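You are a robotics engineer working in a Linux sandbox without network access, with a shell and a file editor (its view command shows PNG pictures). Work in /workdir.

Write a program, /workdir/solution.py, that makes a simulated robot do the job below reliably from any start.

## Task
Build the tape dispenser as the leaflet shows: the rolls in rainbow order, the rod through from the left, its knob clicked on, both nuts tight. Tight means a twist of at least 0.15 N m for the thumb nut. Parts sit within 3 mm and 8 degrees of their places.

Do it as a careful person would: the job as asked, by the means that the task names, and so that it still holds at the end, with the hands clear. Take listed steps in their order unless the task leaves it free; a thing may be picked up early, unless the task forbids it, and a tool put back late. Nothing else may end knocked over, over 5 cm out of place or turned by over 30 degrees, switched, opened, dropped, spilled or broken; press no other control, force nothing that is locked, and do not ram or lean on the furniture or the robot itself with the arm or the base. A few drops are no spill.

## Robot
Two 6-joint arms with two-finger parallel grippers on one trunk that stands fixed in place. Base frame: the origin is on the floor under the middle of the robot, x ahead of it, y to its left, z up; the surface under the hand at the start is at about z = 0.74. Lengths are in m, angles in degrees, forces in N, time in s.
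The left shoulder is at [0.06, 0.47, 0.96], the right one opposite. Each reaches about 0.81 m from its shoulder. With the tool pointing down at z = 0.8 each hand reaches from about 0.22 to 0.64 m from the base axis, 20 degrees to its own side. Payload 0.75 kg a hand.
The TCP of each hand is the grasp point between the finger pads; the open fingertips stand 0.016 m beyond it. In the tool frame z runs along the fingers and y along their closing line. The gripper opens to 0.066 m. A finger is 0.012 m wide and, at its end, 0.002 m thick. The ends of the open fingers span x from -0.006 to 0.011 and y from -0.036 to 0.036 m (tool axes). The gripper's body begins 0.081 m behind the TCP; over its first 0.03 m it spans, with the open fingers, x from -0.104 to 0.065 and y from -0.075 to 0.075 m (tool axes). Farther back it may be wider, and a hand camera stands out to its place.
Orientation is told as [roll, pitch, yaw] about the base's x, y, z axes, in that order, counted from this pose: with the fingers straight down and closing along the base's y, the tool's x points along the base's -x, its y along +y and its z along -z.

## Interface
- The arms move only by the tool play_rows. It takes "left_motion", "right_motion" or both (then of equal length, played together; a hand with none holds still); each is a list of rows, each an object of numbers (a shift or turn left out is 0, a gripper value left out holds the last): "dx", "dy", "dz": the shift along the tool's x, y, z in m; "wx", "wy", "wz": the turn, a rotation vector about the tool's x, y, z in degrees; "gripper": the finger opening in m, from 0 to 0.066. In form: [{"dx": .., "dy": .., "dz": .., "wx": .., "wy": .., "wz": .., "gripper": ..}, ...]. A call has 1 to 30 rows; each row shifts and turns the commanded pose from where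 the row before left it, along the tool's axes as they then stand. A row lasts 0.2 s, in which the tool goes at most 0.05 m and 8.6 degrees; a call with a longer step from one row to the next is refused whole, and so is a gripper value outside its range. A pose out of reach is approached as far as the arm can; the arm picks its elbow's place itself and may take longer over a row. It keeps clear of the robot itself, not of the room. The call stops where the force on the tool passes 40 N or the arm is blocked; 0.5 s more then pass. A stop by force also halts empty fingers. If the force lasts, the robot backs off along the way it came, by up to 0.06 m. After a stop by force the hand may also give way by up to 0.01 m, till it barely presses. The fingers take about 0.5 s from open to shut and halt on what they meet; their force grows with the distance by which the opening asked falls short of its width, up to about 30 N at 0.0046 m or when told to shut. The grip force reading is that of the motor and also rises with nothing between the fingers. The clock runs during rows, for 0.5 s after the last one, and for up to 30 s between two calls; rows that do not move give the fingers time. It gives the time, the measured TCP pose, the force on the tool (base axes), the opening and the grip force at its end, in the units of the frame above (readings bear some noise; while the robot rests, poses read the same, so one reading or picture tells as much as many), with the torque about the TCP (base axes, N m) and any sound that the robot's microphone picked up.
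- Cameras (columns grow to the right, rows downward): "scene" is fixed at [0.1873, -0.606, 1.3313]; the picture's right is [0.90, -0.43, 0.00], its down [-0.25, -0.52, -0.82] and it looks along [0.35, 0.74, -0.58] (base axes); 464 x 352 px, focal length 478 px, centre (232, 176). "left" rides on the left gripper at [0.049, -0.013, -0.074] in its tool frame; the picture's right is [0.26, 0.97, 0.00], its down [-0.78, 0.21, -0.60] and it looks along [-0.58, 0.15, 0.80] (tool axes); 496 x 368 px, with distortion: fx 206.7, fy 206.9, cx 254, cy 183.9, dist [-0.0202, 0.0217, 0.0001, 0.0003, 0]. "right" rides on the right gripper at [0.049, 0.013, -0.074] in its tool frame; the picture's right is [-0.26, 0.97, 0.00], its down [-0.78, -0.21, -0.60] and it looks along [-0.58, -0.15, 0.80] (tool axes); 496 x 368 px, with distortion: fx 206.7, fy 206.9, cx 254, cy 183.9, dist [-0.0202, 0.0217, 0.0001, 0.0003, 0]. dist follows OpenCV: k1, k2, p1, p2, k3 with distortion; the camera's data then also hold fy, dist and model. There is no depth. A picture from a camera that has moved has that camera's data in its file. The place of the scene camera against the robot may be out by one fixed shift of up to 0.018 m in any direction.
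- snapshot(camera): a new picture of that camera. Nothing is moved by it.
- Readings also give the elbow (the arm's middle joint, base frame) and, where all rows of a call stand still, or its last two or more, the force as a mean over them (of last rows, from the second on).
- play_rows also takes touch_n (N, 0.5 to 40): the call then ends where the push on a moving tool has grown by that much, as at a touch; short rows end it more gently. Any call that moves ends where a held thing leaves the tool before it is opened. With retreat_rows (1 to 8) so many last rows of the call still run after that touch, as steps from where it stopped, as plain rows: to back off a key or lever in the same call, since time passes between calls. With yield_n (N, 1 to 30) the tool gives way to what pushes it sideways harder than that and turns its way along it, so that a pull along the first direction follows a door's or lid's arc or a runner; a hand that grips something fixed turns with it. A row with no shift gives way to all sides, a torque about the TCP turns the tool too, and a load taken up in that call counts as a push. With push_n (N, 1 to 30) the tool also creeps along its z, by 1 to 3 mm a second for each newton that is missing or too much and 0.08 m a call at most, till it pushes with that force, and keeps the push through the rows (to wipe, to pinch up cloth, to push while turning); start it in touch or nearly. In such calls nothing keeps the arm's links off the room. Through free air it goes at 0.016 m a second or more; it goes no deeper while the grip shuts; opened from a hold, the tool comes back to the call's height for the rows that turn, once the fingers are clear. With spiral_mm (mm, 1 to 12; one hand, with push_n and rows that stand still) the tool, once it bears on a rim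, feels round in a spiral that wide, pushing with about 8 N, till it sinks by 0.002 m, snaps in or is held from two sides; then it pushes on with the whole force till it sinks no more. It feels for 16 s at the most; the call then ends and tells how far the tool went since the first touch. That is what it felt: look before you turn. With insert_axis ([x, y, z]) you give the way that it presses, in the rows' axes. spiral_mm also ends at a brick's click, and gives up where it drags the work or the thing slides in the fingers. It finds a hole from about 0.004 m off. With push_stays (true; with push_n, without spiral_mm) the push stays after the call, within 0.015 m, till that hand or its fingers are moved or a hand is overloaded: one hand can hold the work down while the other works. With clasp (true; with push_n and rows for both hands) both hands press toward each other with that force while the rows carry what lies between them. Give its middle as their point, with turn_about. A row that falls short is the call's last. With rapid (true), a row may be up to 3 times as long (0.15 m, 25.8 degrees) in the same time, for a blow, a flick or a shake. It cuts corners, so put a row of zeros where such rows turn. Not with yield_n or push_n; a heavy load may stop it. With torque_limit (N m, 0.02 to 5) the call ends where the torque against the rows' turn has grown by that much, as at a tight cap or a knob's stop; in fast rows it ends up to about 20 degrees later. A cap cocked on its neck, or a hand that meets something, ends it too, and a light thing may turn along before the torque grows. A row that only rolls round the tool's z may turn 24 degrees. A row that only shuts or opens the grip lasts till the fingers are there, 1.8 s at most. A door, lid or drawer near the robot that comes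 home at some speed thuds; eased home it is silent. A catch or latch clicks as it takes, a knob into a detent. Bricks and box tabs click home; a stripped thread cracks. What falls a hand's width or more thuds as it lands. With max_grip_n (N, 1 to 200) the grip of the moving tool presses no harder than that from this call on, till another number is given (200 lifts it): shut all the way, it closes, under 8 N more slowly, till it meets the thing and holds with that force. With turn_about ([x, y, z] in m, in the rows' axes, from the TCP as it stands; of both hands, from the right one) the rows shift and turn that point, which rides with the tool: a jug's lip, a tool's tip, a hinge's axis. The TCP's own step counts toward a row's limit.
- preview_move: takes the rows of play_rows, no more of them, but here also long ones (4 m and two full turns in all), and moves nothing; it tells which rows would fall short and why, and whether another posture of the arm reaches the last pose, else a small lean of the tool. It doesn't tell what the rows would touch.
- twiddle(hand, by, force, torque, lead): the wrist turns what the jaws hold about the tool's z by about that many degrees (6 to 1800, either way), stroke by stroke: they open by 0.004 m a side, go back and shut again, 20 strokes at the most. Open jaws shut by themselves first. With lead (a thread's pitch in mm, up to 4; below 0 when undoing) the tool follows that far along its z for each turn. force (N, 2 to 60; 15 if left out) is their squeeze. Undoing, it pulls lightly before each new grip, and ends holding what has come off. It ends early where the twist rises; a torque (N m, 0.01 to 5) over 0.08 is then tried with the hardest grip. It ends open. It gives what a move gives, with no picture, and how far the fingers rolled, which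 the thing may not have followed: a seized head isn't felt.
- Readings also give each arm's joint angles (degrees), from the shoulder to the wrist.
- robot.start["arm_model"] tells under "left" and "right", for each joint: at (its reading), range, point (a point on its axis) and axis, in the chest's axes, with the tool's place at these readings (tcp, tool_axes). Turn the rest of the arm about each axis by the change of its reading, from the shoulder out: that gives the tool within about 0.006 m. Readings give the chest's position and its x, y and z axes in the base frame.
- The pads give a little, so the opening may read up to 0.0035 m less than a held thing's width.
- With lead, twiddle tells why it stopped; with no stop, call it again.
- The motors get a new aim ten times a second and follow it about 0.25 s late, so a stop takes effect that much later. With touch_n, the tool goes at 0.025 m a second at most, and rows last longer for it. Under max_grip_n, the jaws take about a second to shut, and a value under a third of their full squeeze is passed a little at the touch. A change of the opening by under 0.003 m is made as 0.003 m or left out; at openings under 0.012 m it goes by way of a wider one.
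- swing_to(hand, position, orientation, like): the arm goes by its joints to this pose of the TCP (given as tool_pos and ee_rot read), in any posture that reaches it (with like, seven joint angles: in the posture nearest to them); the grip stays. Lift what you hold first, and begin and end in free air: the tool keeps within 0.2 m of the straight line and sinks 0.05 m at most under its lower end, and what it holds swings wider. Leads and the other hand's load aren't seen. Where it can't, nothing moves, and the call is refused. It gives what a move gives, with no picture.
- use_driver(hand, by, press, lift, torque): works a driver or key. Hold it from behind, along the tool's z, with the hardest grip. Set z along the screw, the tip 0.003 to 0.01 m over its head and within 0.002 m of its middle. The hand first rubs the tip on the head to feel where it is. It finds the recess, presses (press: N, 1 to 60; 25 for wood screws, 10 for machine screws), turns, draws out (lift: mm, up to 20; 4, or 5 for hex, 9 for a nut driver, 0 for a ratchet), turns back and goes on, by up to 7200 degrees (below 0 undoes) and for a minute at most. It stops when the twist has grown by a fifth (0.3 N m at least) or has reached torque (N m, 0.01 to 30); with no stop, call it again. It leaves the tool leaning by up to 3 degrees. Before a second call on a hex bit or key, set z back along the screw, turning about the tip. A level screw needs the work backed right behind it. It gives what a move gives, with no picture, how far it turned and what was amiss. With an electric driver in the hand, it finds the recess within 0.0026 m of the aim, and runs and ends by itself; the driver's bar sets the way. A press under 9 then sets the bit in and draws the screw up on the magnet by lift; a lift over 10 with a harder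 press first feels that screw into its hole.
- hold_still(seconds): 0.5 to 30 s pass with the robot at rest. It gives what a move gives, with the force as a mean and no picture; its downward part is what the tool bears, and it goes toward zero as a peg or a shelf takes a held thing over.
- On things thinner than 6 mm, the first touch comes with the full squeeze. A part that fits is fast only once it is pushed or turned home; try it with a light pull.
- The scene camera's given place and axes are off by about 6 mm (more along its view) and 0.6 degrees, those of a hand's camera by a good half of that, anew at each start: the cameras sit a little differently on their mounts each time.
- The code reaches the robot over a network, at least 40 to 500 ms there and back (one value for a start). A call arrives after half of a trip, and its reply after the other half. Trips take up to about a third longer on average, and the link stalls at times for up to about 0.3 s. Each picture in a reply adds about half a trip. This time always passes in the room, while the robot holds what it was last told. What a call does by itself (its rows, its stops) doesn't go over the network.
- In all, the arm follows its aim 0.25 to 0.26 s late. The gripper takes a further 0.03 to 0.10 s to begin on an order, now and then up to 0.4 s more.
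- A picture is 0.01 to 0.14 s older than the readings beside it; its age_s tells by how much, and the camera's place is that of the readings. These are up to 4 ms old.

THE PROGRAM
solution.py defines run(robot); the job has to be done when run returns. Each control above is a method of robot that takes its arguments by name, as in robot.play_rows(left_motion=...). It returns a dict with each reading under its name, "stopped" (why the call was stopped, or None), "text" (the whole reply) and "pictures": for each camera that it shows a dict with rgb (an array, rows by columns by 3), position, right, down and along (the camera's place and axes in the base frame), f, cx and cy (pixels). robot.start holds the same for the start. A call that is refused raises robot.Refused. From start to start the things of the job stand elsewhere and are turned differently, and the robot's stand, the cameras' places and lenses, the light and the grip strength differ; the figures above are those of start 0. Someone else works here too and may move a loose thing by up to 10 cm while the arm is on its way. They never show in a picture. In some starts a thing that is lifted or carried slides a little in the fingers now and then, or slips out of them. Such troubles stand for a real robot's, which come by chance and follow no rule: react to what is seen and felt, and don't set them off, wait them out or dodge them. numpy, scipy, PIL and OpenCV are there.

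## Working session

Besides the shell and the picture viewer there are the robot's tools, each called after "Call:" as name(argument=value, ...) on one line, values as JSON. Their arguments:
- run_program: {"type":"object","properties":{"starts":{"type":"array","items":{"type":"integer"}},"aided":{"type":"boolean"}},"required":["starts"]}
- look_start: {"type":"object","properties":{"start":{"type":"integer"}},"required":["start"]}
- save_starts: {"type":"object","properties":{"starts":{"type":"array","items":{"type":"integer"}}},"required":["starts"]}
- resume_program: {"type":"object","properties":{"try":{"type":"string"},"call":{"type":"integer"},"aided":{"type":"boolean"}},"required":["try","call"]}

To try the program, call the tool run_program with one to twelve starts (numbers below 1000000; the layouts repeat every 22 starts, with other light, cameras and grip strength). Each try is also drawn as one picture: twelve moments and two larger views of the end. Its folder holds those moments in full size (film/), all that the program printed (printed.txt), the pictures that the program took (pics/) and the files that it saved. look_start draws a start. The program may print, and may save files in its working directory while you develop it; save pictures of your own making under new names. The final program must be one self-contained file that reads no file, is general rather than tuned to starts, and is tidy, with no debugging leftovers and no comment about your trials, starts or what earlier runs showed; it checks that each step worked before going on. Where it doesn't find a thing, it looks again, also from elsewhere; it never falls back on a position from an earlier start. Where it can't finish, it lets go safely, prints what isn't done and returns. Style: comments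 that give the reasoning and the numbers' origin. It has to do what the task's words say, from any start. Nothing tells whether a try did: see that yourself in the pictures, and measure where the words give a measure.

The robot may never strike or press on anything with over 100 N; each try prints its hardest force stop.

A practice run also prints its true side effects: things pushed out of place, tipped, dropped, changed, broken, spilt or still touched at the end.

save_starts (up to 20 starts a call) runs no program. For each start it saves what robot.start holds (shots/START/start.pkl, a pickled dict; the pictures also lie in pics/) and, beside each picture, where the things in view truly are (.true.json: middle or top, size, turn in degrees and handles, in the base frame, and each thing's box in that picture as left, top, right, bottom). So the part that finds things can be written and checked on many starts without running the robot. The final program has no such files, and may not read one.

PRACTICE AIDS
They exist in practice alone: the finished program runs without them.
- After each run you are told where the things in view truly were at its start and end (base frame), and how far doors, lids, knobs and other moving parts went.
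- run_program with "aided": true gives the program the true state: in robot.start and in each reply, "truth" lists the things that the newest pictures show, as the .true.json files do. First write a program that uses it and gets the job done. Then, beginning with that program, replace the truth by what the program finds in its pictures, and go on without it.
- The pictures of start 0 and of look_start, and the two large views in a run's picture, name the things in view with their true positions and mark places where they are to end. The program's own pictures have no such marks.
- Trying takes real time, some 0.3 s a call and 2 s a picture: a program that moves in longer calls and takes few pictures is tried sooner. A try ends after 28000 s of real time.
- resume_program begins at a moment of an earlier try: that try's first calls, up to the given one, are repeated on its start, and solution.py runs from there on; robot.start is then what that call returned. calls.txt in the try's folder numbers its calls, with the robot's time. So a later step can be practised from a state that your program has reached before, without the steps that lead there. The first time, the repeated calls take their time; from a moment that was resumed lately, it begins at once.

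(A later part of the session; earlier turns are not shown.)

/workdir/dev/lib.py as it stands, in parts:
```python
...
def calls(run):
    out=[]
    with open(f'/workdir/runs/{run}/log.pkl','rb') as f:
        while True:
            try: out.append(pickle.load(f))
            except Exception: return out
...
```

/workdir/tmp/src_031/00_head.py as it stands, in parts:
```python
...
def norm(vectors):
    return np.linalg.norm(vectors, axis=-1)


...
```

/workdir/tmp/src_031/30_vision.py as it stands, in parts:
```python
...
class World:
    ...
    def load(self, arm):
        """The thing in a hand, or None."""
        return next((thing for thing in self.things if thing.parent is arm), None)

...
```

Call:
run_program(starts=[104,105,106,107,108,109,110,111,112,113,114,115], aided=false)

```text
start 104: the program ran to its end; ended at 2274 s after 1076 calls; force stops 0; side effects: none; picture: runs/031_start104/film.png
truly, at the start (base frame, m): dispenser base middle [0.457, -0.164, 0.767], turned -95.0 degrees; end plate middle [0.397, 0.168, 0.776], turned -114.0 degrees; end plate middle [0.322, -0.002, 0.776], turned -114.0 degrees; divider middle [0.385, 0.14, 0.772], turned -114.0 degrees; divider middle [0.372, 0.111, 0.772], turned -114.0 degrees; divider middle [0.36, 0.083, 0.772], turned -114.0 degrees; divider middle [0.347, 0.054, 0.772], turned -114.0 degrees; divider middle [0.335, 0.026, 0.772], turned -114.0 degrees; spotted tape roll middle [0.519, 0.087, 0.769], turned -86.0 degrees; spotted tape roll middle [0.668, 0.262, 0.747], turned 177.0 degrees; spotted tape roll middle [0.524, 0.019, 0.769], turned -86.0 degrees; spotted tape roll middle [0.514, 0.155, 0.769], turned -86.0 degrees; spotted tape roll middle [0.522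, 0.053, 0.769], turned -86.0 degrees; spotted tape roll middle [0.517, 0.121, 0.769], turned -86.0 degrees; dispenser rod middle [0.674, 0.097, 0.762], turned -178.0 degrees; tear bar middle [0.627, 0.096, 0.762], turned -88.0 degrees
truly, at the end (base frame, m): dispenser base middle [0.293, -0.162, 0.767], turned -101.0 degrees; end plate middle [0.331, -0.088, 0.776], turned -100.0 degrees; end plate middle [0.302, -0.246, 0.776], turned -101.0 degrees; divider middle [0.317, -0.167, 0.772], turned -100.0 degrees; divider middle [0.307, -0.218, 0.772], turned 79.0 degrees; divider middle [0.327, -0.116, 0.772], turned -101.0 degrees; divider middle [0.322, -0.141, 0.772], turned -100.0 degrees; divider middle [0.312, -0.192, 0.772], turned 79.0 degrees; spotted tape roll middle [0.324, -0.127, 0.771], turned 79.0 degrees; spotted tape roll middle [0.319, -0.154, 0.771], turned -101.0 degrees; spotted tape roll middle [0.315, -0.179, 0.771], turned -101.0 degrees; spotted tape roll middle [0.31, -0.204, 0.771], turned -101.0 degrees; spotted tape roll middle [0.305, -0.23, 0.771], turned -101.0 degrees; dispenser rod middle [0.318, -0.162, 0.772], turned 170.0 degrees; tear bar middle [0.253, -0.154, 0.774], turned -101.0 degrees; rod knob middle [0.3, -0.26, 0.772], turned 170.0 degrees
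Looking again: the jaws did not close on the orange roll as they should
The dispenser is built.

start 105: the program ran to its end; ended at 2183 s after 988 calls; force stops 0; side effects: none; picture: runs/031_start105/film.png
truly, at the start (base frame, m): dispenser base middle [0.368, -0.139, 0.767], turned 163.0 degrees; end plate middle [0.413, 0.192, 0.776], turned -102.0 degrees; end plate middle [0.375, 0.01, 0.776], turned -102.0 degrees; divider middle [0.406, 0.162, 0.772], turned -102.0 degrees; divider middle [0.4, 0.131, 0.772], turned -102.0 degrees; divider middle [0.394, 0.101, 0.772], turned -102.0 degrees; divider middle [0.388, 0.07, 0.772], turned -102.0 degrees; divider middle [0.382, 0.04, 0.772], turned -102.0 degrees; spotted tape roll middle [0.529, 0.063, 0.769], turned -90.0 degrees; spotted tape roll middle [0.309, 0.269, 0.747], turned 137.0 degrees; spotted tape roll middle [0.529, -0.005, 0.769], turned -90.0 degrees; spotted tape roll middle [0.529, 0.131, 0.769], turned -90.0 degrees; spotted tape roll middle [0.529, 0.029, 0.769], turned -90.0 degrees; spotted tape roll middle [0.529, 0.097, 0.769], turned -90.0 degrees; dispenser rod middle [0.641, 0.139, 0.762], turned 177.0 degrees; tear bar middle [0.575, 0.291, 0.746], turned -176.0 degrees
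truly, at the end (base frame, m): dispenser base middle [0.253, 0.149, 0.767], turned 81.0 degrees; end plate middle [0.241, 0.232, 0.776], turned -98.0 degrees; end plate middle [0.217, 0.073, 0.776], turned -99.0 degrees; divider middle [0.226, 0.126, 0.772], turned -99.0 degrees; divider middle [0.229, 0.152, 0.772], turned -99.0 degrees; divider middle [0.237, 0.204, 0.772], turned -98.0 degrees; divider middle [0.221, 0.101, 0.772], turned -99.0 degrees; divider middle [0.233, 0.178, 0.772], turned -98.0 degrees; spotted tape roll middle [0.224, 0.113, 0.771], turned -99.0 degrees; spotted tape roll middle [0.227, 0.139, 0.771], turned -99.0 degrees; spotted tape roll middle [0.232, 0.166, 0.771], turned -99.0 degrees; spotted tape roll middle [0.235, 0.192, 0.771], turned -99.0 degrees; tear bar middle [0.294, 0.143, 0.774], turned 81.0 degrees; rod knob middle [0.244, 0.247, 0.772], turned 171.0 degrees; thumb nut middle [0.305, 0.211, 0.787], turned 86.0 degrees; thumb nut middle [0.284, 0.073, 0.787], turned -174.0 degrees
The dispenser is built.

start 106: the program ran to its end; ended at 2144 s after 1114 calls; force stops 0; side effects: none; picture: runs/031_start106/film.png
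truly, at the start (base frame, m): dispenser base middle [0.416, -0.136, 0.767], turned -154.0 degrees; end plate middle [0.346, 0.253, 0.776], turned -76.0 degrees; end plate middle [0.393, 0.073, 0.776], turned -76.0 degrees; divider middle [0.354, 0.223, 0.772], turned -76.0 degrees; divider middle [0.362, 0.193, 0.772], turned -76.0 degrees; divider middle [0.37, 0.163, 0.772], turned -76.0 degrees; divider middle [0.377, 0.133, 0.772], turned -76.0 degrees; divider middle [0.385, 0.103, 0.772], turned -76.0 degrees; spotted tape roll middle [0.506, 0.119, 0.769], turned -90.0 degrees; spotted tape roll middle [0.626, 0.29, 0.747], turned 54.0 degrees; spotted tape roll middle [0.506, 0.051, 0.769], turned -90.0 degrees; spotted tape roll middle [0.519, 0.289, 0.747], turned 171.0 degrees; spotted tape roll middle [0.506, 0.085, 0.769], turned -90.0 degrees; spotted tape roll middle [0.506, 0.153, 0.769], turned -90.0 degrees; dispenser rod middle [0.635, 0.128, 0.762], turned -170.0 degrees; tear bar middle [0.588, 0.122, 0.762], turned -80.0 degrees
truly, at the end (base frame, m): dispenser base middle [0.316, -0.057, 0.767], turned -117.0 degrees; end plate middle [0.374, 0.004, 0.776], turned -117.0 degrees; end plate middle [0.301, -0.14, 0.776], turned 63.0 degrees; divider middle [0.361, -0.021, 0.772], turned -117.0 degrees; divider middle [0.326, -0.091, 0.772], turned 63.0 degrees; divider middle [0.35, -0.045, 0.772], turned 63.0 degrees; divider middle [0.338, -0.068, 0.772], turned -117.0 degrees; divider middle [0.314, -0.114, 0.772], turned -117.0 degrees; spotted tape roll middle [0.367, -0.01, 0.771], turned -117.0 degrees; spotted tape roll middle [0.355, -0.034, 0.771], turned -117.0 degrees; spotted tape roll middle [0.344, -0.056, 0.771], turned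 -117.0 degrees; spotted tape roll middle [0.331, -0.08, 0.771], turned -117.0 degrees; dispenser rod middle [0.34, -0.064, 0.772], turned 153.0 degrees; tear bar middle [0.279, -0.037, 0.774], turned -117.0 degrees; thumb nut middle [0.311, 0.025, 0.787], turned -125.0 degrees; thumb nut middle [0.247, -0.099, 0.787], turned 32.0 degrees
Looking again: the blue roll has left the fingers
The dispenser is built.

start 107: the program ran to its end; ended at 2336 s after 1173 calls; force stops 0; side effects: none; picture: runs/031_start107/film.png
truly, at the start (base frame, m): dispenser base middle [0.449, -0.207, 0.767], turned -64.0 degrees; end plate middle [0.415, 0.157, 0.776], turned -92.0 degrees; end plate middle [0.409, -0.029, 0.776], turned -92.0 degrees; divider middle [0.414, 0.126, 0.772], turned -92.0 degrees; divider middle [0.413, 0.095, 0.772], turned -92.0 degrees; divider middle [0.412, 0.064, 0.772], turned -92.0 degrees; divider middle [0.411, 0.033, 0.772], turned -92.0 degrees; divider middle [0.41, 0.002, 0.772], turned -92.0 degrees; spotted tape roll middle [0.508, 0.099, 0.769], turned -84.0 degrees; spotted tape roll middle [0.498, 0.201, 0.769], turned -84.0 degrees; spotted tape roll middle [0.514, 0.031, 0.769], turned -84.0 degrees; spotted tape roll middle [0.501, 0.167, 0.769], turned -84.0 degrees; spotted tape roll middle [0.511, 0.065, 0.769], turned -84.0 degrees; spotted tape roll middle [0.505, 0.133, 0.769], turned -84.0 degrees; dispenser rod middle [0.635, 0.186, 0.762], turned 178.0 degrees; tear bar middle [0.348, 0.01, 0.746], turned -90.0 degrees
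truly, at the end (base frame, m): dispenser base middle [0.261, 0.127, 0.767], turned 85.0 degrees; end plate middle [0.243, 0.209, 0.776], turned -94.0 degrees; end plate middle [0.23, 0.048, 0.776], turned -95.0 degrees; divider middle [0.239, 0.155, 0.772], turned -95.0 degrees; divider middle [0.232, 0.077, 0.772], turned -95.0 degrees; divider middle [0.241, 0.18, 0.772], turned -95.0 degrees; divider middle [0.237, 0.128, 0.772], turned -94.0 degrees; divider middle [0.234, 0.103, 0.772], turned 85.0 degrees; spotted tape roll middle [0.231, 0.064, 0.771], turned -95.0 degrees; spotted tape roll middle [0.234, 0.09, 0.771], turned -95.0 degrees; spotted tape roll middle [0.236, 0.116, 0.771], turned -95.0 degrees; spotted tape roll middle [0.238, 0.142, 0.771], turned -95.0 degrees; spotted tape roll middle [0.24, 0.168, 0.771], turned -95.0 degrees; spotted tape roll middle [0.242, 0.194, 0.771], turned -95.0 degrees; dispenser rod middle [0.236, 0.124, 0.772], turned -5.0 degrees; tear bar middle [0.302, 0.123, 0.774], turned -94.0 degrees
Looking again: the nut is not seen where it was expected
The dispenser is built.

start 108: the program ran to its end; ended at 2306 s after 1173 calls; force stops 0; side effects: none; picture: runs/031_start108/film.png
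truly, at the start (base frame, m): dispenser base middle [0.455, -0.192, 0.767], turned 174.0 degrees; end plate middle [0.424, 0.166, 0.776], turned -92.0 degrees; end plate middle [0.417, -0.02, 0.776], turned -92.0 degrees; divider middle [0.423, 0.135, 0.772], turned -92.0 degrees; divider middle [0.421, 0.104, 0.772], turned -92.0 degrees; divider middle [0.42, 0.073, 0.772], turned -92.0 degrees; divider middle [0.419, 0.042, 0.772], turned -92.0 degrees; divider middle [0.418, 0.011, 0.772], turned -92.0 degrees; spotted tape roll middle [0.518, 0.07, 0.769], turned -91.0 degrees; spotted tape roll middle [0.458, 0.252, 0.747], turned 9.0 degrees; spotted tape roll middle [0.517, 0.002, 0.769], turned -91.0 degrees; spotted tape roll middle [0.593, 0.229, 0.747], turned 122.0 degrees; spotted tape roll middle [0.518, 0.036, 0.769], turned -91.0 degrees; spotted tape roll middle [0.518, 0.104, 0.769], turned -91.0 degrees; dispenser rod middle [0.64, 0.061, 0.762], turned 178.0 degrees; tear bar middle [0.346, 0.242, 0.746], turned -83.0 degrees
truly, at the end (base frame, m): dispenser base middle [0.292, 0.012, 0.767], turned -94.0 degrees; end plate middle [0.321, 0.09, 0.776], turned -94.0 degrees; end plate middle [0.31, -0.07, 0.776], turned -93.0 degrees; divider middle [0.314, -0.016, 0.772], turned -93.0 degrees; divider middle [0.319, 0.062, 0.772], turned -93.0 degrees; divider middle [0.317, 0.036, 0.772], turned -94.0 degrees; divider middle [0.316, 0.01, 0.772], turned -94.0 degrees; divider middle [0.312, -0.042, 0.772], turned -94.0 degrees; spotted tape roll middle [0.32, 0.075, 0.771], turned -94.0 degrees; spotted tape roll middle [0.318, 0.05, 0.771], turned -94.0 degrees; spotted tape roll middle [0.317, 0.024, 0.771], turned 86.0 degrees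; spotted tape roll middle [0.315, -0.003, 0.771], turned -94.0 degrees; spotted tape roll middle [0.313, -0.029, 0.771], turned -94.0 degrees; spotted tape roll middle [0.311, -0.054, 0.771], turned -94.0 degrees; dispenser rod middle [0.316, 0.015, 0.772], turned 176.0 degrees; tear bar middle [0.25, 0.015, 0.774], turned -94.0 degrees
Looking again: the knob does not go home
Looking again: the knob cannot be put in place as it is held
The dispenser is built.

start 109: the program ran to its end; ended at 2488 s after 1099 calls; force stops 0; side effects: none; picture: runs/031_start109/film.png
truly, at the start (base frame, m): dispenser base middle [0.407, -0.13, 0.767], turned 118.0 degrees; end plate middle [0.312, 0.201, 0.776], turned -69.0 degrees; end plate middle [0.377, 0.026, 0.776], turned -69.0 degrees; divider middle [0.322, 0.172, 0.772], turned -69.0 degrees; divider middle [0.333, 0.143, 0.772], turned -69.0 degrees; divider middle [0.344, 0.113, 0.772], turned -69.0 degrees; divider middle [0.355, 0.084, 0.772], turned -69.0 degrees; divider middle [0.366, 0.055, 0.772], turned -69.0 degrees; spotted tape roll middle [0.502, 0.139, 0.769], turned -89.0 degrees; spotted tape roll middle [0.297, 0.282, 0.747], turned 21.0 degrees; spotted tape roll middle [0.503, 0.071, 0.769], turned -89.0 degrees; spotted tape roll middle [0.364, 0.293, 0.747], turned 68.0 degrees; spotted tape roll middle [0.502, 0.105, 0.769], turned -89.0 degrees; spotted tape roll middle [0.502, 0.173, 0.769], turned -89.0 degrees; dispenser rod middle [0.641, 0.148, 0.762], turned 174.0 degrees; tear bar middle [0.566, -0.087, 0.746], turned 72.0 degrees
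truly, at the end (base frame, m): dispenser base middle [0.306, -0.139, 0.767], turned -106.0 degrees; end plate middle [0.352, -0.069, 0.776], turned 74.0 degrees; end plate middle [0.306, -0.223, 0.776], turned -107.0 degrees; divider middle [0.344, -0.096, 0.772], turned 73.0 degrees; divider middle [0.336, -0.121, 0.772], turned 74.0 degrees; divider middle [0.329, -0.146, 0.772], turned 74.0 degrees; divider middle [0.322, -0.171, 0.772], turned 74.0 degrees; divider middle [0.315, -0.196, 0.772], turned -106.0 degrees; spotted tape roll middle [0.333, -0.134, 0.771], turned -106.0 degrees; spotted tape roll middle [0.325, -0.159, 0.771], turned -106.0 degrees; spotted tape roll middle [0.318, -0.184, 0.771], turned -106.0 degrees; spotted tape roll middle [0.311, -0.207, 0.771], turned -106.0 degrees; dispenser rod middle [0.331, -0.141, 0.772], turned 164.0 degrees; tear bar middle [0.266, -0.127, 0.774], turned -107.0 degrees; rod knob middle [0.302, -0.237, 0.772], turned 164.0 degrees; thumb nut middle [0.246, -0.194, 0.787], turned -19.0 degrees
The dispenser is built.

start 110: the program ran to its end; ended at 2143 s after 991 calls; force stops 0; side effects: none; picture: runs/031_start110/film.png
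truly, at the start (base frame, m): dispenser base middle [0.424, -0.151, 0.767], turned 57.0 degrees; end plate middle [0.423, 0.222, 0.776], turned -99.0 degrees; end plate middle [0.394, 0.038, 0.776], turned -99.0 degrees; divider middle [0.418, 0.191, 0.772], turned -99.0 degrees; divider middle [0.413, 0.16, 0.772], turned -99.0 degrees; divider middle [0.408, 0.13, 0.772], turned -99.0 degrees; divider middle [0.403, 0.099, 0.772], turned -99.0 degrees; divider middle [0.398, 0.068, 0.772], turned -99.0 degrees; spotted tape roll middle [0.507, 0.134, 0.769], turned -86.0 degrees; spotted tape roll middle [0.5, 0.236, 0.769], turned -86.0 degrees; spotted tape roll middle [0.511, 0.066, 0.769], turned -86.0 degrees; spotted tape roll middle [0.502, 0.202, 0.769], turned -86.0 degrees; spotted tape roll middle [0.509, 0.1, 0.769], turned -86.0 degrees; spotted tape roll middle [0.504, 0.168, 0.769], turned -86.0 degrees; dispenser rod middle [0.62, 0.141, 0.762], turned -179.0 degrees; tear bar middle [0.532, 0.299, 0.746], turned -169.0 degrees
truly, at the end (base frame, m): dispenser base middle [0.307, 0.157, 0.767], turned -103.0 degrees; end plate middle [0.348, 0.23, 0.776], turned -103.0 degrees; end plate middle [0.312, 0.073, 0.776], turned -103.0 degrees; divider middle [0.336, 0.176, 0.772], turned -103.0 degrees; divider middle [0.325, 0.126, 0.772], turned -102.0 degrees; divider middle [0.319, 0.101, 0.772], turned -103.0 degrees; divider middle [0.331, 0.151, 0.772], turned -103.0 degrees; divider middle [0.342, 0.202, 0.772], turned -103.0 degrees; spotted tape roll middle [0.345, 0.214, 0.771], turned -103.0 degrees; spotted tape roll middle [0.339, 0.189, 0.771], turned -103.0 degrees; spotted tape roll middle [0.334, 0.164, 0.771], turned -103.0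 degrees; spotted tape roll middle [0.328, 0.139, 0.771], turned -103.0 degrees; spotted tape roll middle [0.322, 0.113, 0.771], turned -103.0 degrees; spotted tape roll middle [0.316, 0.088, 0.771], turned -103.0 degrees; dispenser rod middle [0.332, 0.155, 0.772], turned 167.0 degrees; tear bar middle [0.265, 0.165, 0.774], turned 77.0 degrees
Looking again: the base is not seen where it was expected
The dispenser is built.

start 111: the program ran to its end; ended at 2044 s after 1040 calls; force stops 0; side effects: none; picture: runs/031_start111/film.png
truly, at the start (base frame, m): dispenser base middle [0.417, -0.133, 0.767], turned 63.0 degrees; end plate middle [0.412, 0.229, 0.776], turned -107.0 degrees; end plate middle [0.358, 0.051, 0.776], turned -107.0 degrees; divider middle [0.403, 0.199, 0.772], turned -107.0 degrees; divider middle [0.394, 0.169, 0.772], turned -107.0 degrees; divider middle [0.385, 0.14, 0.772], turned -107.0 degrees; divider middle [0.376, 0.11, 0.772], turned -107.0 degrees; divider middle [0.367, 0.08, 0.772], turned -107.0 degrees; spotted tape roll middle [0.494, 0.125, 0.769], turned -91.0 degrees; spotted tape roll middle [0.602, 0.273, 0.747], turned -83.0 degrees; spotted tape roll middle [0.493, 0.057, 0.769], turned -91.0 degrees; spotted tape roll middle [0.407, 0.304, 0.747], turned 92.0 degrees; spotted tape roll middle [0.494, 0.091, 0.769], turned -91.0 degrees; spotted tape roll middle [0.495, 0.159, 0.769], turned -91.0 degrees; dispenser rod middle [0.627, 0.113, 0.762], turned 175.0 degrees; tear bar middle [0.581, 0.118, 0.762], turned -95.0 degrees
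truly, at the end (base frame, m): dispenser base middle [0.299, -0.078, 0.767], turned -105.0 degrees; end plate middle [0.344, -0.007, 0.776], turned -105.0 degrees; end plate middle [0.301, -0.162, 0.776], turned 75.0 degrees; divider middle [0.336, -0.035, 0.772], turned -105.0 degrees; divider middle [0.329, -0.06, 0.772], turned -105.0 degrees; divider middle [0.322, -0.085, 0.772], turned -105.0 degrees; divider middle [0.308, -0.135, 0.772], turned -105.0 degrees; divider middle [0.315, -0.11, 0.772], turned -105.0 degrees; spotted tape roll middle [0.333, -0.048, 0.771], turned -105.0 degrees; spotted tape roll middle [0.326, -0.072, 0.771], turned -105.0 degrees; spotted tape roll middle [0.319, -0.097, 0.771], turned -105.0 degrees; spotted tape roll middle [0.312, -0.122, 0.771], turned -105.0 degrees; spotted tape roll middle [0.305, -0.148, 0.771], turned -105.0 degrees; dispenser rod middle [0.324, -0.081, 0.772], turned 165.0 degrees; tear bar middle [0.259, -0.067, 0.774], turned -105.0 degrees; rod knob middle [0.297, -0.177, 0.772], turned -15.0 degrees
The dispenser is built.

start 112: the program ran to its end; ended at 2093 s after 1006 calls; force stops 0; side effects: none; picture: runs/031_start112/film.png
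truly, at the start (base frame, m): dispenser base middle [0.399, -0.216, 0.767], turned -41.0 degrees; end plate middle [0.398, 0.154, 0.776], turned -92.0 degrees; end plate middle [0.392, -0.032, 0.776], turned -92.0 degrees; divider middle [0.397, 0.123, 0.772], turned -92.0 degrees; divider middle [0.396, 0.092, 0.772], turned -92.0 degrees; divider middle [0.395, 0.061, 0.772], turned -92.0 degrees; divider middle [0.394, 0.03, 0.772], turned -92.0 degrees; divider middle [0.393, -0.001, 0.772], turned -92.0 degrees; spotted tape roll middle [0.524, 0.059, 0.769], turned -90.0 degrees; spotted tape roll middle [0.557, 0.221, 0.76], turned 136.0 degrees; spotted tape roll middle [0.524, -0.009, 0.769], turned -90.0 degrees; spotted tape roll middle [0.524, 0.127, 0.769], turned -90.0 degrees; spotted tape roll middle [0.524, 0.025, 0.769], turned -90.0 degrees; spotted tape roll middle [0.524, 0.093, 0.769], turned -90.0 degrees; dispenser rod middle [0.641, 0.051, 0.762], turned -173.0 degrees; tear bar middle [0.595, 0.046, 0.762], turned -83.0 degrees
truly, at the end (base frame, m): dispenser base middle [0.259, 0.038, 0.767], turned 87.0 degrees; end plate middle [0.24, 0.12, 0.776], turned -93.0 degrees; end plate middle [0.231, -0.041, 0.776], turned -93.0 degrees; divider middle [0.236, 0.066, 0.772], turned -93.0 degrees; divider middle [0.235, 0.04, 0.772], turned -93.0 degrees; divider middle [0.238, 0.091, 0.772], turned -93.0 degrees; divider middle [0.234, 0.014, 0.772], turned -93.0 degrees; divider middle [0.232, -0.012, 0.772], turned -93.0 degrees; spotted tape roll middle [0.231, -0.025, 0.771], turned -93.0 degrees; spotted tape roll middle [0.233, 0.001, 0.771], turned 87.0 degrees; spotted tape roll middle [0.234, 0.027, 0.771], turned -93.0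 degrees; spotted tape roll middle [0.236, 0.053, 0.771], turned -93.0 degrees; spotted tape roll middle [0.237, 0.079, 0.771], turned -93.0 degrees; spotted tape roll middle [0.239, 0.105, 0.771], turned -93.0 degrees; dispenser rod middle [0.235, 0.035, 0.772], turned -3.0 degrees; tear bar middle [0.301, 0.036, 0.774], turned -93.0 degrees
The dispenser is built.

start 113: the program ran to its end; ended at 2218 s after 1130 calls; force stops 0; side effects: none; picture: runs/031_start113/film.png
truly, at the start (base frame, m): dispenser base middle [0.428, -0.132, 0.767], turned -61.0 degrees; end plate middle [0.339, 0.261, 0.776], turned -79.0 degrees; end plate middle [0.374, 0.078, 0.776], turned -79.0 degrees; divider middle [0.345, 0.23, 0.772], turned -79.0 degrees; divider middle [0.351, 0.2, 0.772], turned -79.0 degrees; divider middle [0.357, 0.169, 0.772], turned -79.0 degrees; divider middle [0.362, 0.139, 0.772], turned -79.0 degrees; divider middle [0.368, 0.108, 0.772], turned -79.0 degrees; spotted tape roll middle [0.472, 0.135, 0.769], turned -92.0 degrees; spotted tape roll middle [0.553, 0.256, 0.747], turned -20.0 degrees; spotted tape roll middle [0.47, 0.067, 0.769], turned -92.0 degrees; spotted tape roll middle [0.482, 0.3, 0.747], turned -19.0 degrees; spotted tape roll middle [0.471, 0.101, 0.769], turned -92.0 degrees; spotted tape roll middle [0.473, 0.169, 0.769], turned -92.0 degrees; dispenser rod middle [0.631, 0.09, 0.762], turned 176.0 degrees; tear bar middle [0.584, 0.094, 0.762], turned -94.0 degrees
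truly, at the end (base frame, m): dispenser base middle [0.313, -0.06, 0.767], turned -112.0 degrees; end plate middle [0.365, 0.006, 0.776], turned -112.0 degrees; end plate middle [0.306, -0.144, 0.776], turned 68.0 degrees; divider middle [0.344, -0.045, 0.772], turned 69.0 degrees; divider middle [0.335, -0.069, 0.772], turned 69.0 degrees; divider middle [0.316, -0.117, 0.772], turned 68.0 degrees; divider middle [0.325, -0.093, 0.772], turned 69.0 degrees; divider middle [0.354, -0.021, 0.772], turned -111.0 degrees; spotted tape roll middle [0.359, -0.009, 0.771], turned -112.0 degrees; spotted tape roll middle [0.349, -0.034, 0.771], turned -112.0 degrees; spotted tape roll middle [0.34, -0.057, 0.771], turned -112.0 degrees; spotted tape roll middle [0.33, -0.082, 0.771], turned -112.0 degrees; spotted tape roll middle [0.321, -0.105, 0.771], turned -112.0 degrees; spotted tape roll middle [0.311, -0.129, 0.771], turned -112.0 degrees; dispenser rod middle [0.336, -0.065, 0.772], turned 159.0 degrees; tear bar middle [0.274, -0.046, 0.774], turned -112.0 degrees
Looking again: the jaws did not close on the green roll as they should
The dispenser is built.

start 114: the program ran to its end; ended at 2392 s after 1132 calls; force stops 0; side effects: none; picture: runs/031_start114/film.png
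truly, at the start (base frame, m): dispenser base middle [0.347, -0.203, 0.767], turned -158.0 degrees; end plate middle [0.403, 0.137, 0.776], turned -109.0 degrees; end plate middle [0.344, -0.039, 0.776], turned -109.0 degrees; divider middle [0.393, 0.108, 0.772], turned -109.0 degrees; divider middle [0.383, 0.078, 0.772], turned -109.0 degrees; divider middle [0.374, 0.049, 0.772], turned -109.0 degrees; divider middle [0.364, 0.02, 0.772], turned -109.0 degrees; divider middle [0.354, -0.01, 0.772], turned -109.0 degrees; spotted tape roll middle [0.503, 0.059, 0.769], turned -92.0 degrees; spotted tape roll middle [0.507, 0.161, 0.769], turned -92.0 degrees; spotted tape roll middle [0.5, -0.009, 0.769], turned -92.0 degrees; spotted tape roll middle [0.506, 0.127, 0.769], turned -92.0 degrees; spotted tape roll middle [0.502, 0.025, 0.769], turned -92.0 degrees; spotted tape roll middle [0.504, 0.093, 0.769], turned -92.0 degrees; dispenser rod middle [0.643, 0.043, 0.762], turned -170.0 degrees; tear bar middle [0.597, 0.035, 0.762], turned -80.0 degrees
truly, at the end (base frame, m): dispenser base middle [0.313, -0.194, 0.767], turned -114.0 degrees; end plate middle [0.368, -0.13, 0.776], turned -114.0 degrees; end plate middle [0.302, -0.277, 0.776], turned -114.0 degrees; divider middle [0.324, -0.228, 0.772], turned -114.0 degrees; divider middle [0.313, -0.251, 0.772], turned 66.0 degrees; divider middle [0.356, -0.156, 0.772], turned -114.0 degrees; divider middle [0.335, -0.204, 0.772], turned 66.0 degrees; divider middle [0.346, -0.18, 0.772], turned -114.0 degrees; spotted tape roll middle [0.362, -0.144, 0.771], turned -114.0 degrees; spotted tape roll middle [0.351, -0.168, 0.771], turned -114.0 degrees; spotted tape roll middle [0.34, -0.192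, 0.771], turned 66.0 degrees; spotted tape roll middle [0.33, -0.216, 0.771], turned -114.0 degrees; spotted tape roll middle [0.319, -0.239, 0.771], turned 66.0 degrees; spotted tape roll middle [0.309, -0.263, 0.771], turned -114.0 degrees; dispenser rod middle [0.337, -0.199, 0.772], turned 156.0 degrees; tear bar middle [0.275, -0.177, 0.774], turned -114.0 degrees
Looking again: the nut is not seen where it was expected
The dispenser is built.

start 115: the program ran to its end; ended at 2079 s after 1060 calls; force stops 0; side effects: none; picture: runs/031_start115/film.png
truly, at the start (base frame, m): dispenser base middle [0.418, -0.219, 0.767], turned 20.0 degrees; end plate middle [0.434, 0.243, 0.776], turned -92.0 degrees; end plate middle [0.426, 0.057, 0.776], turned -92.0 degrees; divider middle [0.433, 0.212, 0.772], turned -92.0 degrees; divider middle [0.431, 0.181, 0.772], turned -92.0 degrees; divider middle [0.43, 0.15, 0.772], turned -92.0 degrees; divider middle [0.429, 0.119, 0.772], turned -92.0 degrees; divider middle [0.428, 0.088, 0.772], turned -92.0 degrees; spotted tape roll middle [0.51, 0.14, 0.769], turned -90.0 degrees; spotted tape roll middle [0.512, 0.316, 0.747], turned -95.0 degrees; spotted tape roll middle [0.546, 0.016, 0.761], turned -5.0 degrees; spotted tape roll middle [0.548, 0.264, 0.761], turned 74.0 degrees; spotted tape roll middle [0.51, 0.106, 0.769], turned -90.0 degrees; spotted tape roll middle [0.51, 0.174, 0.769], turned -90.0 degrees; dispenser rod middle [0.647, 0.173, 0.762], turned -177.0 degrees; tear bar middle [0.347, 0.07, 0.746], turned 83.0 degrees
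truly, at the end (base frame, m): dispenser base middle [0.242, 0.185, 0.767], turned 88.0 degrees; end plate middle [0.22, 0.266, 0.776], turned -92.0 degrees; end plate middle [0.215, 0.105, 0.776], turned -92.0 degrees; divider middle [0.216, 0.134, 0.772], turned -92.0 degrees; divider middle [0.218, 0.185, 0.772], turned -92.0 degrees; divider middle [0.219, 0.238, 0.772], turned -92.0 degrees; divider middle [0.217, 0.159, 0.772], turned -92.0 degrees; divider middle [0.218, 0.212, 0.772], turned -92.0 degrees; spotted tape roll middle [0.215, 0.12, 0.771], turned -92.0 degrees; spotted tape roll middle [0.216, 0.147, 0.771], turned -92.0 degrees; spotted tape roll middle [0.217, 0.173, 0.771], turned -92.0 degrees; spotted tape roll middle [0.218, 0.199, 0.771], turned 88.0 degrees; spotted tape roll middle [0.219, 0.225, 0.771], turned -92.0 degrees; spotted tape roll middle [0.22, 0.251, 0.771], turned -92.0 degrees; dispenser rod middle [0.217, 0.181, 0.772], turned -2.0 degrees; tear bar middle [0.283, 0.184, 0.774], turned 88.0 degrees
Looking again: the nut is not seen where it was expected
The dispenser is built.
```

```bash
cd /workdir; ls runs/031_start104; ls runs/031_start104/pics | wc -l; ls runs/031_start104/pics | tail -6; ls runs/031_start104/film; tail -3 runs/031_start104/calls.txt; cat $(ls runs/031_start104/pics/*.json | tail -1) | head -c 600; cmp solution.py runs/031_start104/solution.py && echo same
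```

```text
calls.txt
film
film.png
pics
printed.txt
solution.py
622
968_right.json
968_right.png
980_right.json
980_right.png
990_right.json
990_right.png
00_0s.png
01_61s.png
02_137s.png
03_232s.png
04_352s.png
05_545s.png
06_752s.png
07_1096s.png
08_1282s.png
09_1589s.png
10_1859s.png
11_2274s.png
1074 2267.6 s play_rows
1075 2267.8 s snapshot
1076 2274.4 s play_rows
{"position": [0.2926, -0.1923, 0.8837], "right": [0.3352, -0.9421, 0.0001], "down": [-0.7538, -0.268, 0.5999], "along": [-0.5652, -0.2012, -0.8], "f": 206.7, "cx": 254.0, "cy": 183.9, "fy": 206.9, "dist": [-0.0202, 0.0217, 0.0001, 0.0003, 0], "model": "radial", "age_s": 0.029}same
```

```bash
cd /workdir && cat > tmp/endv.py <<'E'
import sys,glob,json,cv2,numpy as np
B={104:(.293,-.162,-101),105:(.253,.149,81),106:(.316,-.057,-117),107:(.261,.127,85),108:(.292,.012,-94),109:(.306,-.139,-106),110:(.307,.157,-103),111:(.299,-.078,-105),112:(.259,.038,87),113:(.313,-.06,-112),114:(.313,-.194,-114),115:(.242,.185,88)}
u,v=np.meshgrid(np.linspace(-.13,.13,480),np.linspace(.085,-.085,314))
ims=[]
for s,(x,y,a) in B.items():
    a=np.radians(a); P=np.stack([x+u*np.cos(a)-v*np.sin(a),y+u*np.sin(a)+v*np.cos(a),0*u+.775],-1)
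    F=sorted([f for f in glob.glob(f'runs/031_start{s}/pics/*.json') if 'scene' not in f],key=lambda f:int(f.split('/')[-1].split('_')[0]))[-20:]
    best=None
    for f in F:
        c=json.load(open(f)); im=cv2.imread(f[:-4]+'png'); L=(P-c['position'])@np.array([c['right'],c['down'],c['along']]).T
        q=L[...,:2]/np.maximum(L[...,2:],1e-3); r2=np.minimum((q**2).sum(-1,keepdims=True),4); px=q*(1+c['dist'][0]*r2+c['dist'][1]*r2**2)*(c['f'],c['fy'])+(c['cx'],c['cy'])
        o=cv2.remap(im,px.astype('f4'),None,cv2.INTER_CUBIC); h=cv2.cvtColor(o,cv2.COLOR_BGR2HSV)
        cost=(h[...,1]<45).mean()+1.5*np.linalg.norm(np.array(c['position'][:2])-(x,y))
        if best is None or cost<best[0]: best=cost,o,f
    o=((best[1]/255)**.8*255).astype('u1'); cv2.putText(o,str(s),(5,22),0,.7,(0,255,255),2); ims.append(o)
cv2.imwrite('tmp/a.png',np.vstack([np.hstack(ims[i:i+3]) for i in range(0,12,3)]))
E
python tmp/endv.py
```

```text
(no output)
```

View /workdir/tmp/a.png

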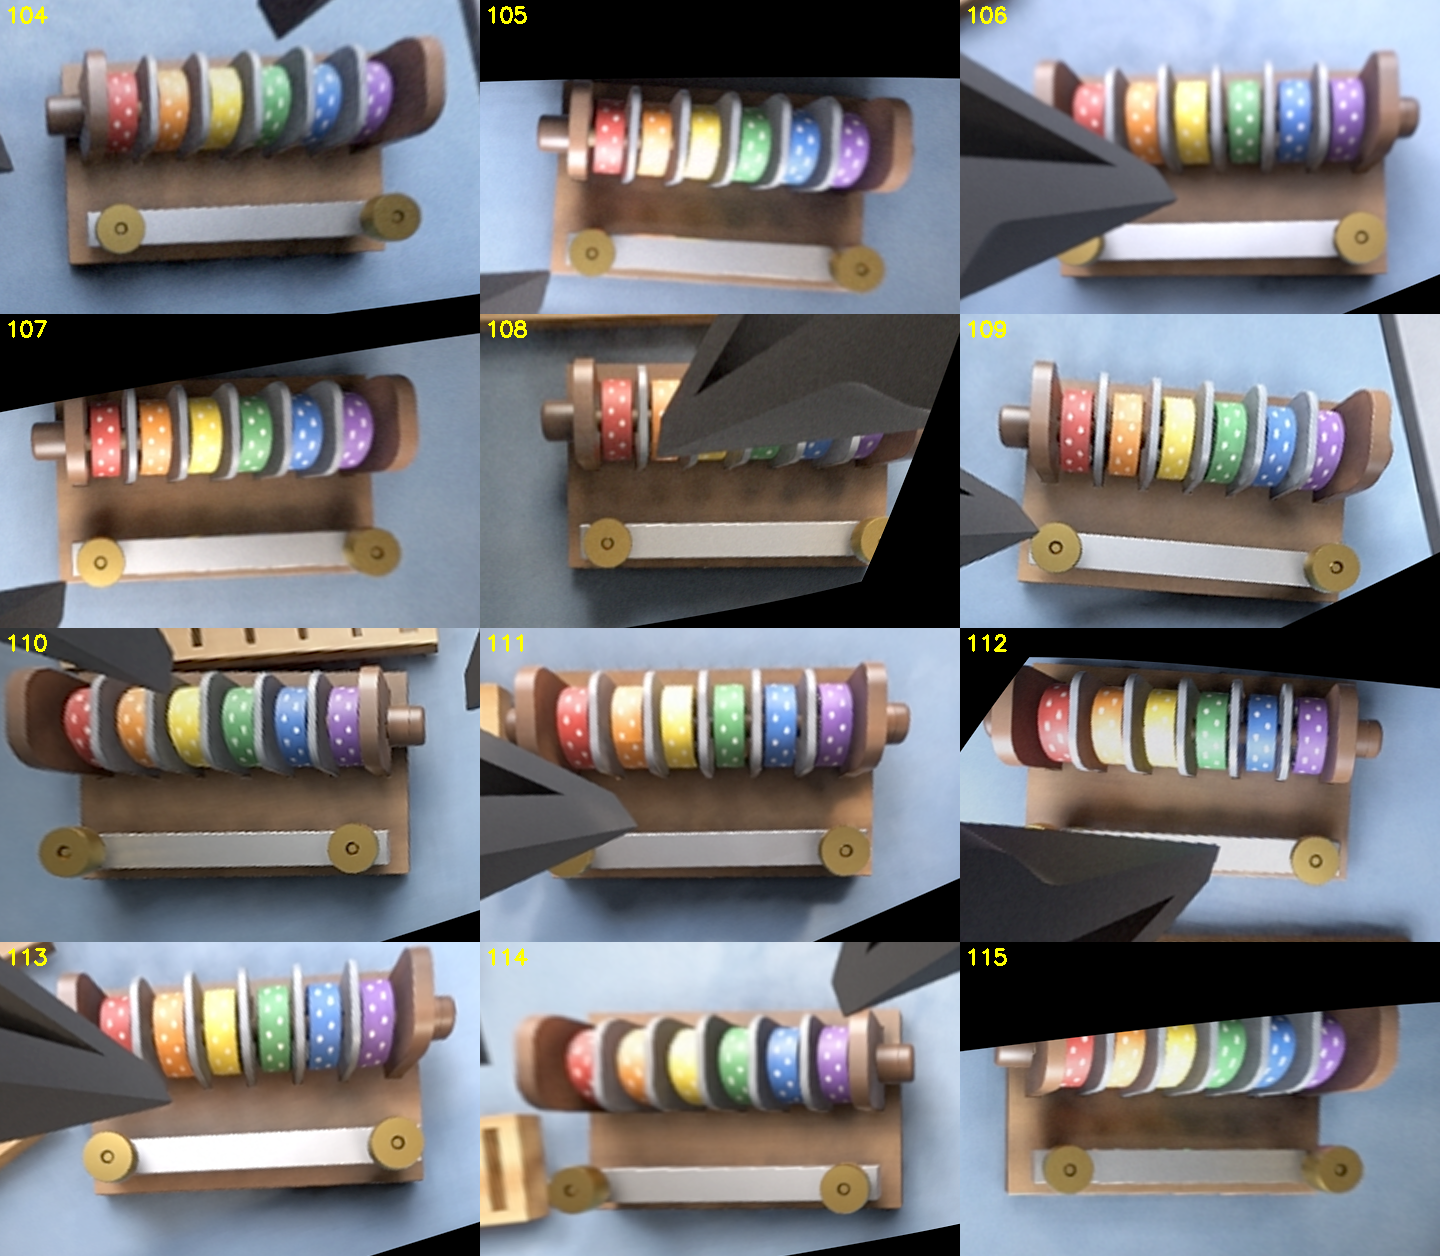

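```bash
cd /workdir && cat > tmp/endv2.py <<'E'
import sys,glob,json,cv2,numpy as np
B={104:(.293,-.162,-101),105:(.253,.149,81),106:(.316,-.057,-117),107:(.261,.127,85),108:(.292,.012,-94),109:(.306,-.139,-106),110:(.307,.157,-103),111:(.299,-.078,-105),112:(.259,.038,87),113:(.313,-.06,-112),114:(.313,-.194,-114),115:(.242,.185,88)}
ims=[]
for s,(x,y,a) in B.items():
  a=np.radians(a)
  for e in (-1,1):
    u,v=np.meshgrid(np.linspace(-.045,.045,180)+e*.09,np.linspace(.07,-.075,290))
    P=np.stack([x+u*np.cos(a)-v*np.sin(a),y+u*np.sin(a)+v*np.cos(a),0*u+.775],-1)
    F=sorted([f for f in glob.glob(f'runs/031_start{s}/pics/*.json') if 'scene' not in f],key=lambda f:int(f.split('/')[-1].split('_')[0]))[-20:]
    best=None
    for f in F:
        c=json.load(open(f)); im=cv2.imread(f[:-4]+'png'); L=(P-c['position'])@np.array([c['right'],c['down'],c['along']]).T
        q=L[...,:2]/np.maximum(L[...,2:],1e-3); r2=np.minimum((q**2).sum(-1,keepdims=True),4); px=q*(1+c['dist'][0]*r2+c['dist'][1]*r2**2)*(c['f'],c['fy'])+(c['cx'],c['cy'])
        o=cv2.remap(im,px.astype('f4'),None,cv2.INTER_CUBIC); h=cv2.cvtColor(o,cv2.COLOR_BGR2HSV)
        d=np.array(c['position'][:2])-(x,y); ax=e*np.array([np.cos(a),np.sin(a)])
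        cost=2*(h[...,1]<40).mean()+1.0*np.linalg.norm(d-.12*ax)+4*max(.04-d@ax,0)
        if best is None or cost<best[0]: best=cost,o,f
    o=((best[1]/255)**.8*255).astype('u1'); cv2.putText(o,str(s)+'LR'[e>0],(5,22),0,.6,(0,255,255),2); ims.append(o)
cv2.imwrite('tmp/a.png',np.vstack([np.hstack(ims[i:i+8]) for i in range(0,24,8)]))
T={104:dict(e=[(331,-88),(302,-246)],d=[(317,-167),(307,-218),(327,-116),(322,-141),(312,-192)],r=[(324,-127),(319,-154),(315,-179),(310,-204),(305,-230)],rod=[(318,-162)],b=[(253,-154)],k=[(300,-260)]),
105:dict(e=[(241,232),(217,73)],d=[(226,126),(229,152),(237,204),(221,101),(233,178)],r=[(224,113),(227,139),(232,166),(235,192)],b=[(294,143)],k=[(244,247)],n=[(305,211),(284,73)]),
106:dict(e=[(374,4),(301,-140)],d=[(361,-21),(326,-91),(350,-45),(338,-68),(314,-114)],r=[(367,-10),(355,-34),(344,-56),(331,-80)],rod=[(340,-64)],b=[(279,-37)],n=[(311,25),(247,-99)]),
107:dict(e=[(243,209),(230,48)],d=[(239,155),(232,77),(241,180),(237,128),(234,103)],r=[(231,64),(234,90),(236,116),(238,142),(240,168),(242,194)],rod=[(236,124)],b=[(302,123)]),
108:dict(e=[(321,90),(310,-70)],d=[(314,-16),(319,62),(317,36),(316,10),(312,-42)],r=[(320,75),(318,50),(317,24),(315,-3),(313,-29),(311,-54)],rod=[(316,15)],b=[(250,15)]),
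109:dict(e=[(352,-69),(306,-223)],d=[(344,-96),(336,-121),(329,-146),(322,-171),(315,-196)],r=[(333,-134),(325,-159),(318,-184),(311,-207)],rod=[(331,-141)],b=[(266,-127)],k=[(302,-237)],n=[(246,-194)]),
110:dict(e=[(348,230),(312,73)],d=[(336,176),(325,126),(319,101),(331,151),(342,202)],r=[(345,214),(339,189),(334,164),(328,139),(322,113),(316,88)],rod=[(332,155)],b=[(265,165)]),
111:dict(e=[(344,-7),(301,-162)],d=[(336,-35),(329,-60),(322,-85),(308,-135),(315,-110)],r=[(333,-48),(326,-72),(319,-97),(312,-122),(305,-148)],rod=[(324,-81)],b=[(259,-67)],k=[(297,-177)]),
112:dict(e=[(240,120),(231,-41)],d=[(236,66),(235,40),(238,91),(234,14),(232,-12)],r=[(231,-25),(233,1),(234,27),(236,53),(237,79),(239,105)],rod=[(235,35)],b=[(301,36)]),
113:dict(e=[(365,6),(306,-144)],d=[(344,-45),(335,-69),(316,-117),(325,-93),(354,-21)],r=[(359,-9),(349,-34),(340,-57),(330,-82),(321,-105),(311,-129)],rod=[(336,-65)],b=[(274,-46)]),
114:dict(e=[(368,-130),(302,-277)],d=[(324,-228),(313,-251),(356,-156),(335,-204),(346,-180)],r=[(362,-144),(351,-168),(340,-192),(330,-216),(319,-239),(309,-263)],rod=[(337,-199)],b=[(275,-177)]),
115:dict(e=[(220,266),(215,105)],d=[(216,134),(218,185),(219,238),(217,159),(218,212)],r=[(215,120),(216,147),(217,173),(218,199),(219,225),(220,251)],rod=[(217,181)],b=[(283,184)])}
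S=dict(e=[(-80.5,24),(80.5,24)],d=[(26*k,24) for k in range(-2,3)],r=[(26*k-65,24) for k in range(6)],rod=[(-4,24)],b=[(0,-42)],k=[(95,24)],n=[(-70,-42),(70,-42)])
for s,(x,y,a) in B.items():
    print(s,{k:round(max(min(abs((complex(*p)-1000*complex(x,y))*np.exp(-1j*np.radians(a))-complex(*q)) for q in S[k]) for p in v).item(),1) for k,v in T[s].items()})
E
python tmp/endv2.py
```

```text
104 {'e': 1.0, 'd': 0.7, 'r': 1.3, 'rod': 0.9, 'b': 1.2, 'k': 1.6}
105 {'e': 0.9, 'd': 1.3, 'r': 1.5, 'b': 0.7, 'k': 0.4, 'n': 0.7}
106 {'e': 0.4, 'd': 0.9, 'r': 0.9, 'rod': 0.9, 'b': 1.0, 'n': 1.3}
107 {'e': 1.1, 'd': 1.1, 'r': 0.8, 'rod': 1.3, 'b': 0.9}
108 {'e': 0.8, 'd': 0.8, 'r': 1.0, 'rod': 0.7, 'b': 0.1}
109 {'e': 1.1, 'd': 0.7, 'r': 1.1, 'rod': 1.1, 'b': 0.6, 'k': 0.9, 'n': 0.8}
110 {'e': 0.5, 'd': 1.0, 'r': 0.9, 'rod': 0.9, 'b': 1.8}
111 {'e': 1.1, 'd': 1.1, 'r': 1.6, 'rod': 1.0, 'b': 0.6, 'k': 1.2}
112 {'e': 0.8, 'd': 0.9, 'r': 1.0, 'rod': 0.3, 'b': 0.2}
113 {'e': 1.0, 'd': 1.0, 'r': 1.5, 'rod': 0.8, 'b': 1.7}
114 {'e': 0.4, 'd': 0.8, 'r': 0.7, 'rod': 1.2, 'b': 0.4}
115 {'e': 0.9, 'd': 0.9, 'r': 1.2, 'rod': 1.2, 'b': 1.1}
```

View /workdir/tmp/a.png

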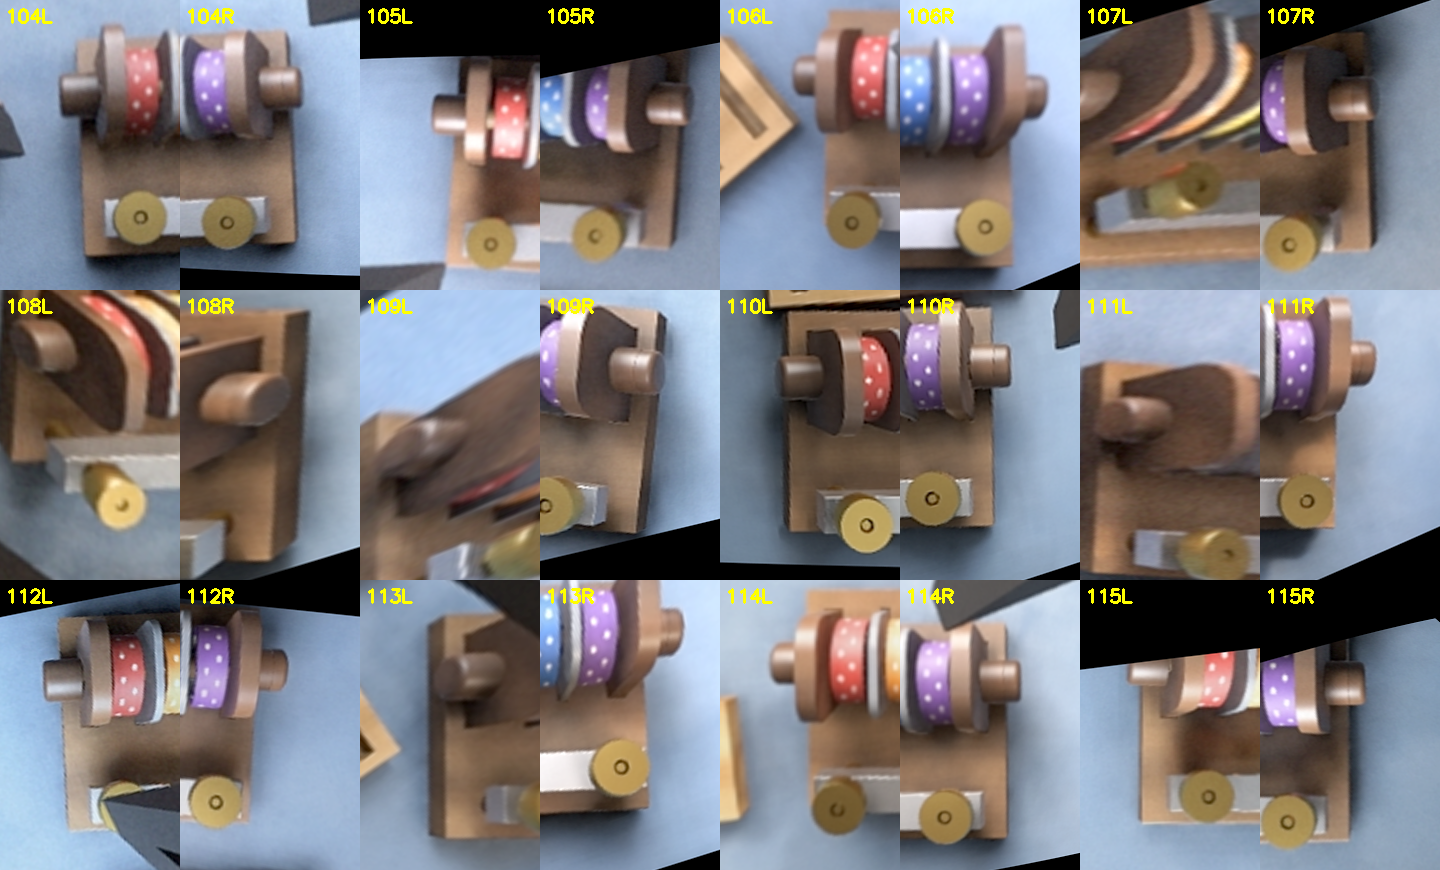

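```bash
cd /workdir && cat > tmp/tr31.py <<'E'
import glob,re,cv2,numpy as np
ims=[]
for s in (104,113,106,110,107,114,115,108):
    L=[l.split() for l in open(f'runs/031_start{s}/calls.txt') if l[0].isdigit()]
    t=''.join('s' if l[3]=='snapshot' else 'p' for l in L)
    S=[m.start() for m in re.finditer('(p{1,5}s){17,}',t)]
    print(s,S,len(t))
    a=S[1]; m=re.search('(p{1,2}s){8}',t[a:]); a+=m.start()
    k=[int(L[i][0]) for i in range(a) if t[i]=='s'][-2:]
    for n in k:
        f=glob.glob(f'runs/031_start{s}/pics/{n:03d}_*.png')[0]; im=cv2.resize(cv2.imread(f),(400,297)); cv2.putText(im,f'{s} #{n}',(5,22),0,.7,(0,255,255),2); ims.append(im)
cv2.imwrite('tmp/a.png',np.vstack([np.hstack(ims[i:i+4]) for i in range(0,16,4)]))
E
python tmp/tr31.py; cmp solution.py runs/031_start115/solution.py && echo same; grep -n -i "#.*\b\(start [0-9]\|run [0-9]\|trial\|debug\|todo\)" solution.py
```

```text
104 [0, 63, 1025] 1076
sameTraceback (most recent call last):
  File "/workdir/tmp/tr31.py", line 11, in <module>
    f=glob.glob(f'runs/031_start{s}/pics/{n:03d}_*.png')[0]; im=cv2.resize(cv2.imread(f),(400,297)); cv2.putText(im,f'{s} #{n}',(5,22),0,.7,(0,255,255),2); ims.append(im)
      ~~~~~~~~~~~~~~~~~~~~~~~~~~~~~~~~~~~~~~~~~~~~~~~~~~^^^
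IndexError: list index out of range
```

View /workdir/tmp/a.png

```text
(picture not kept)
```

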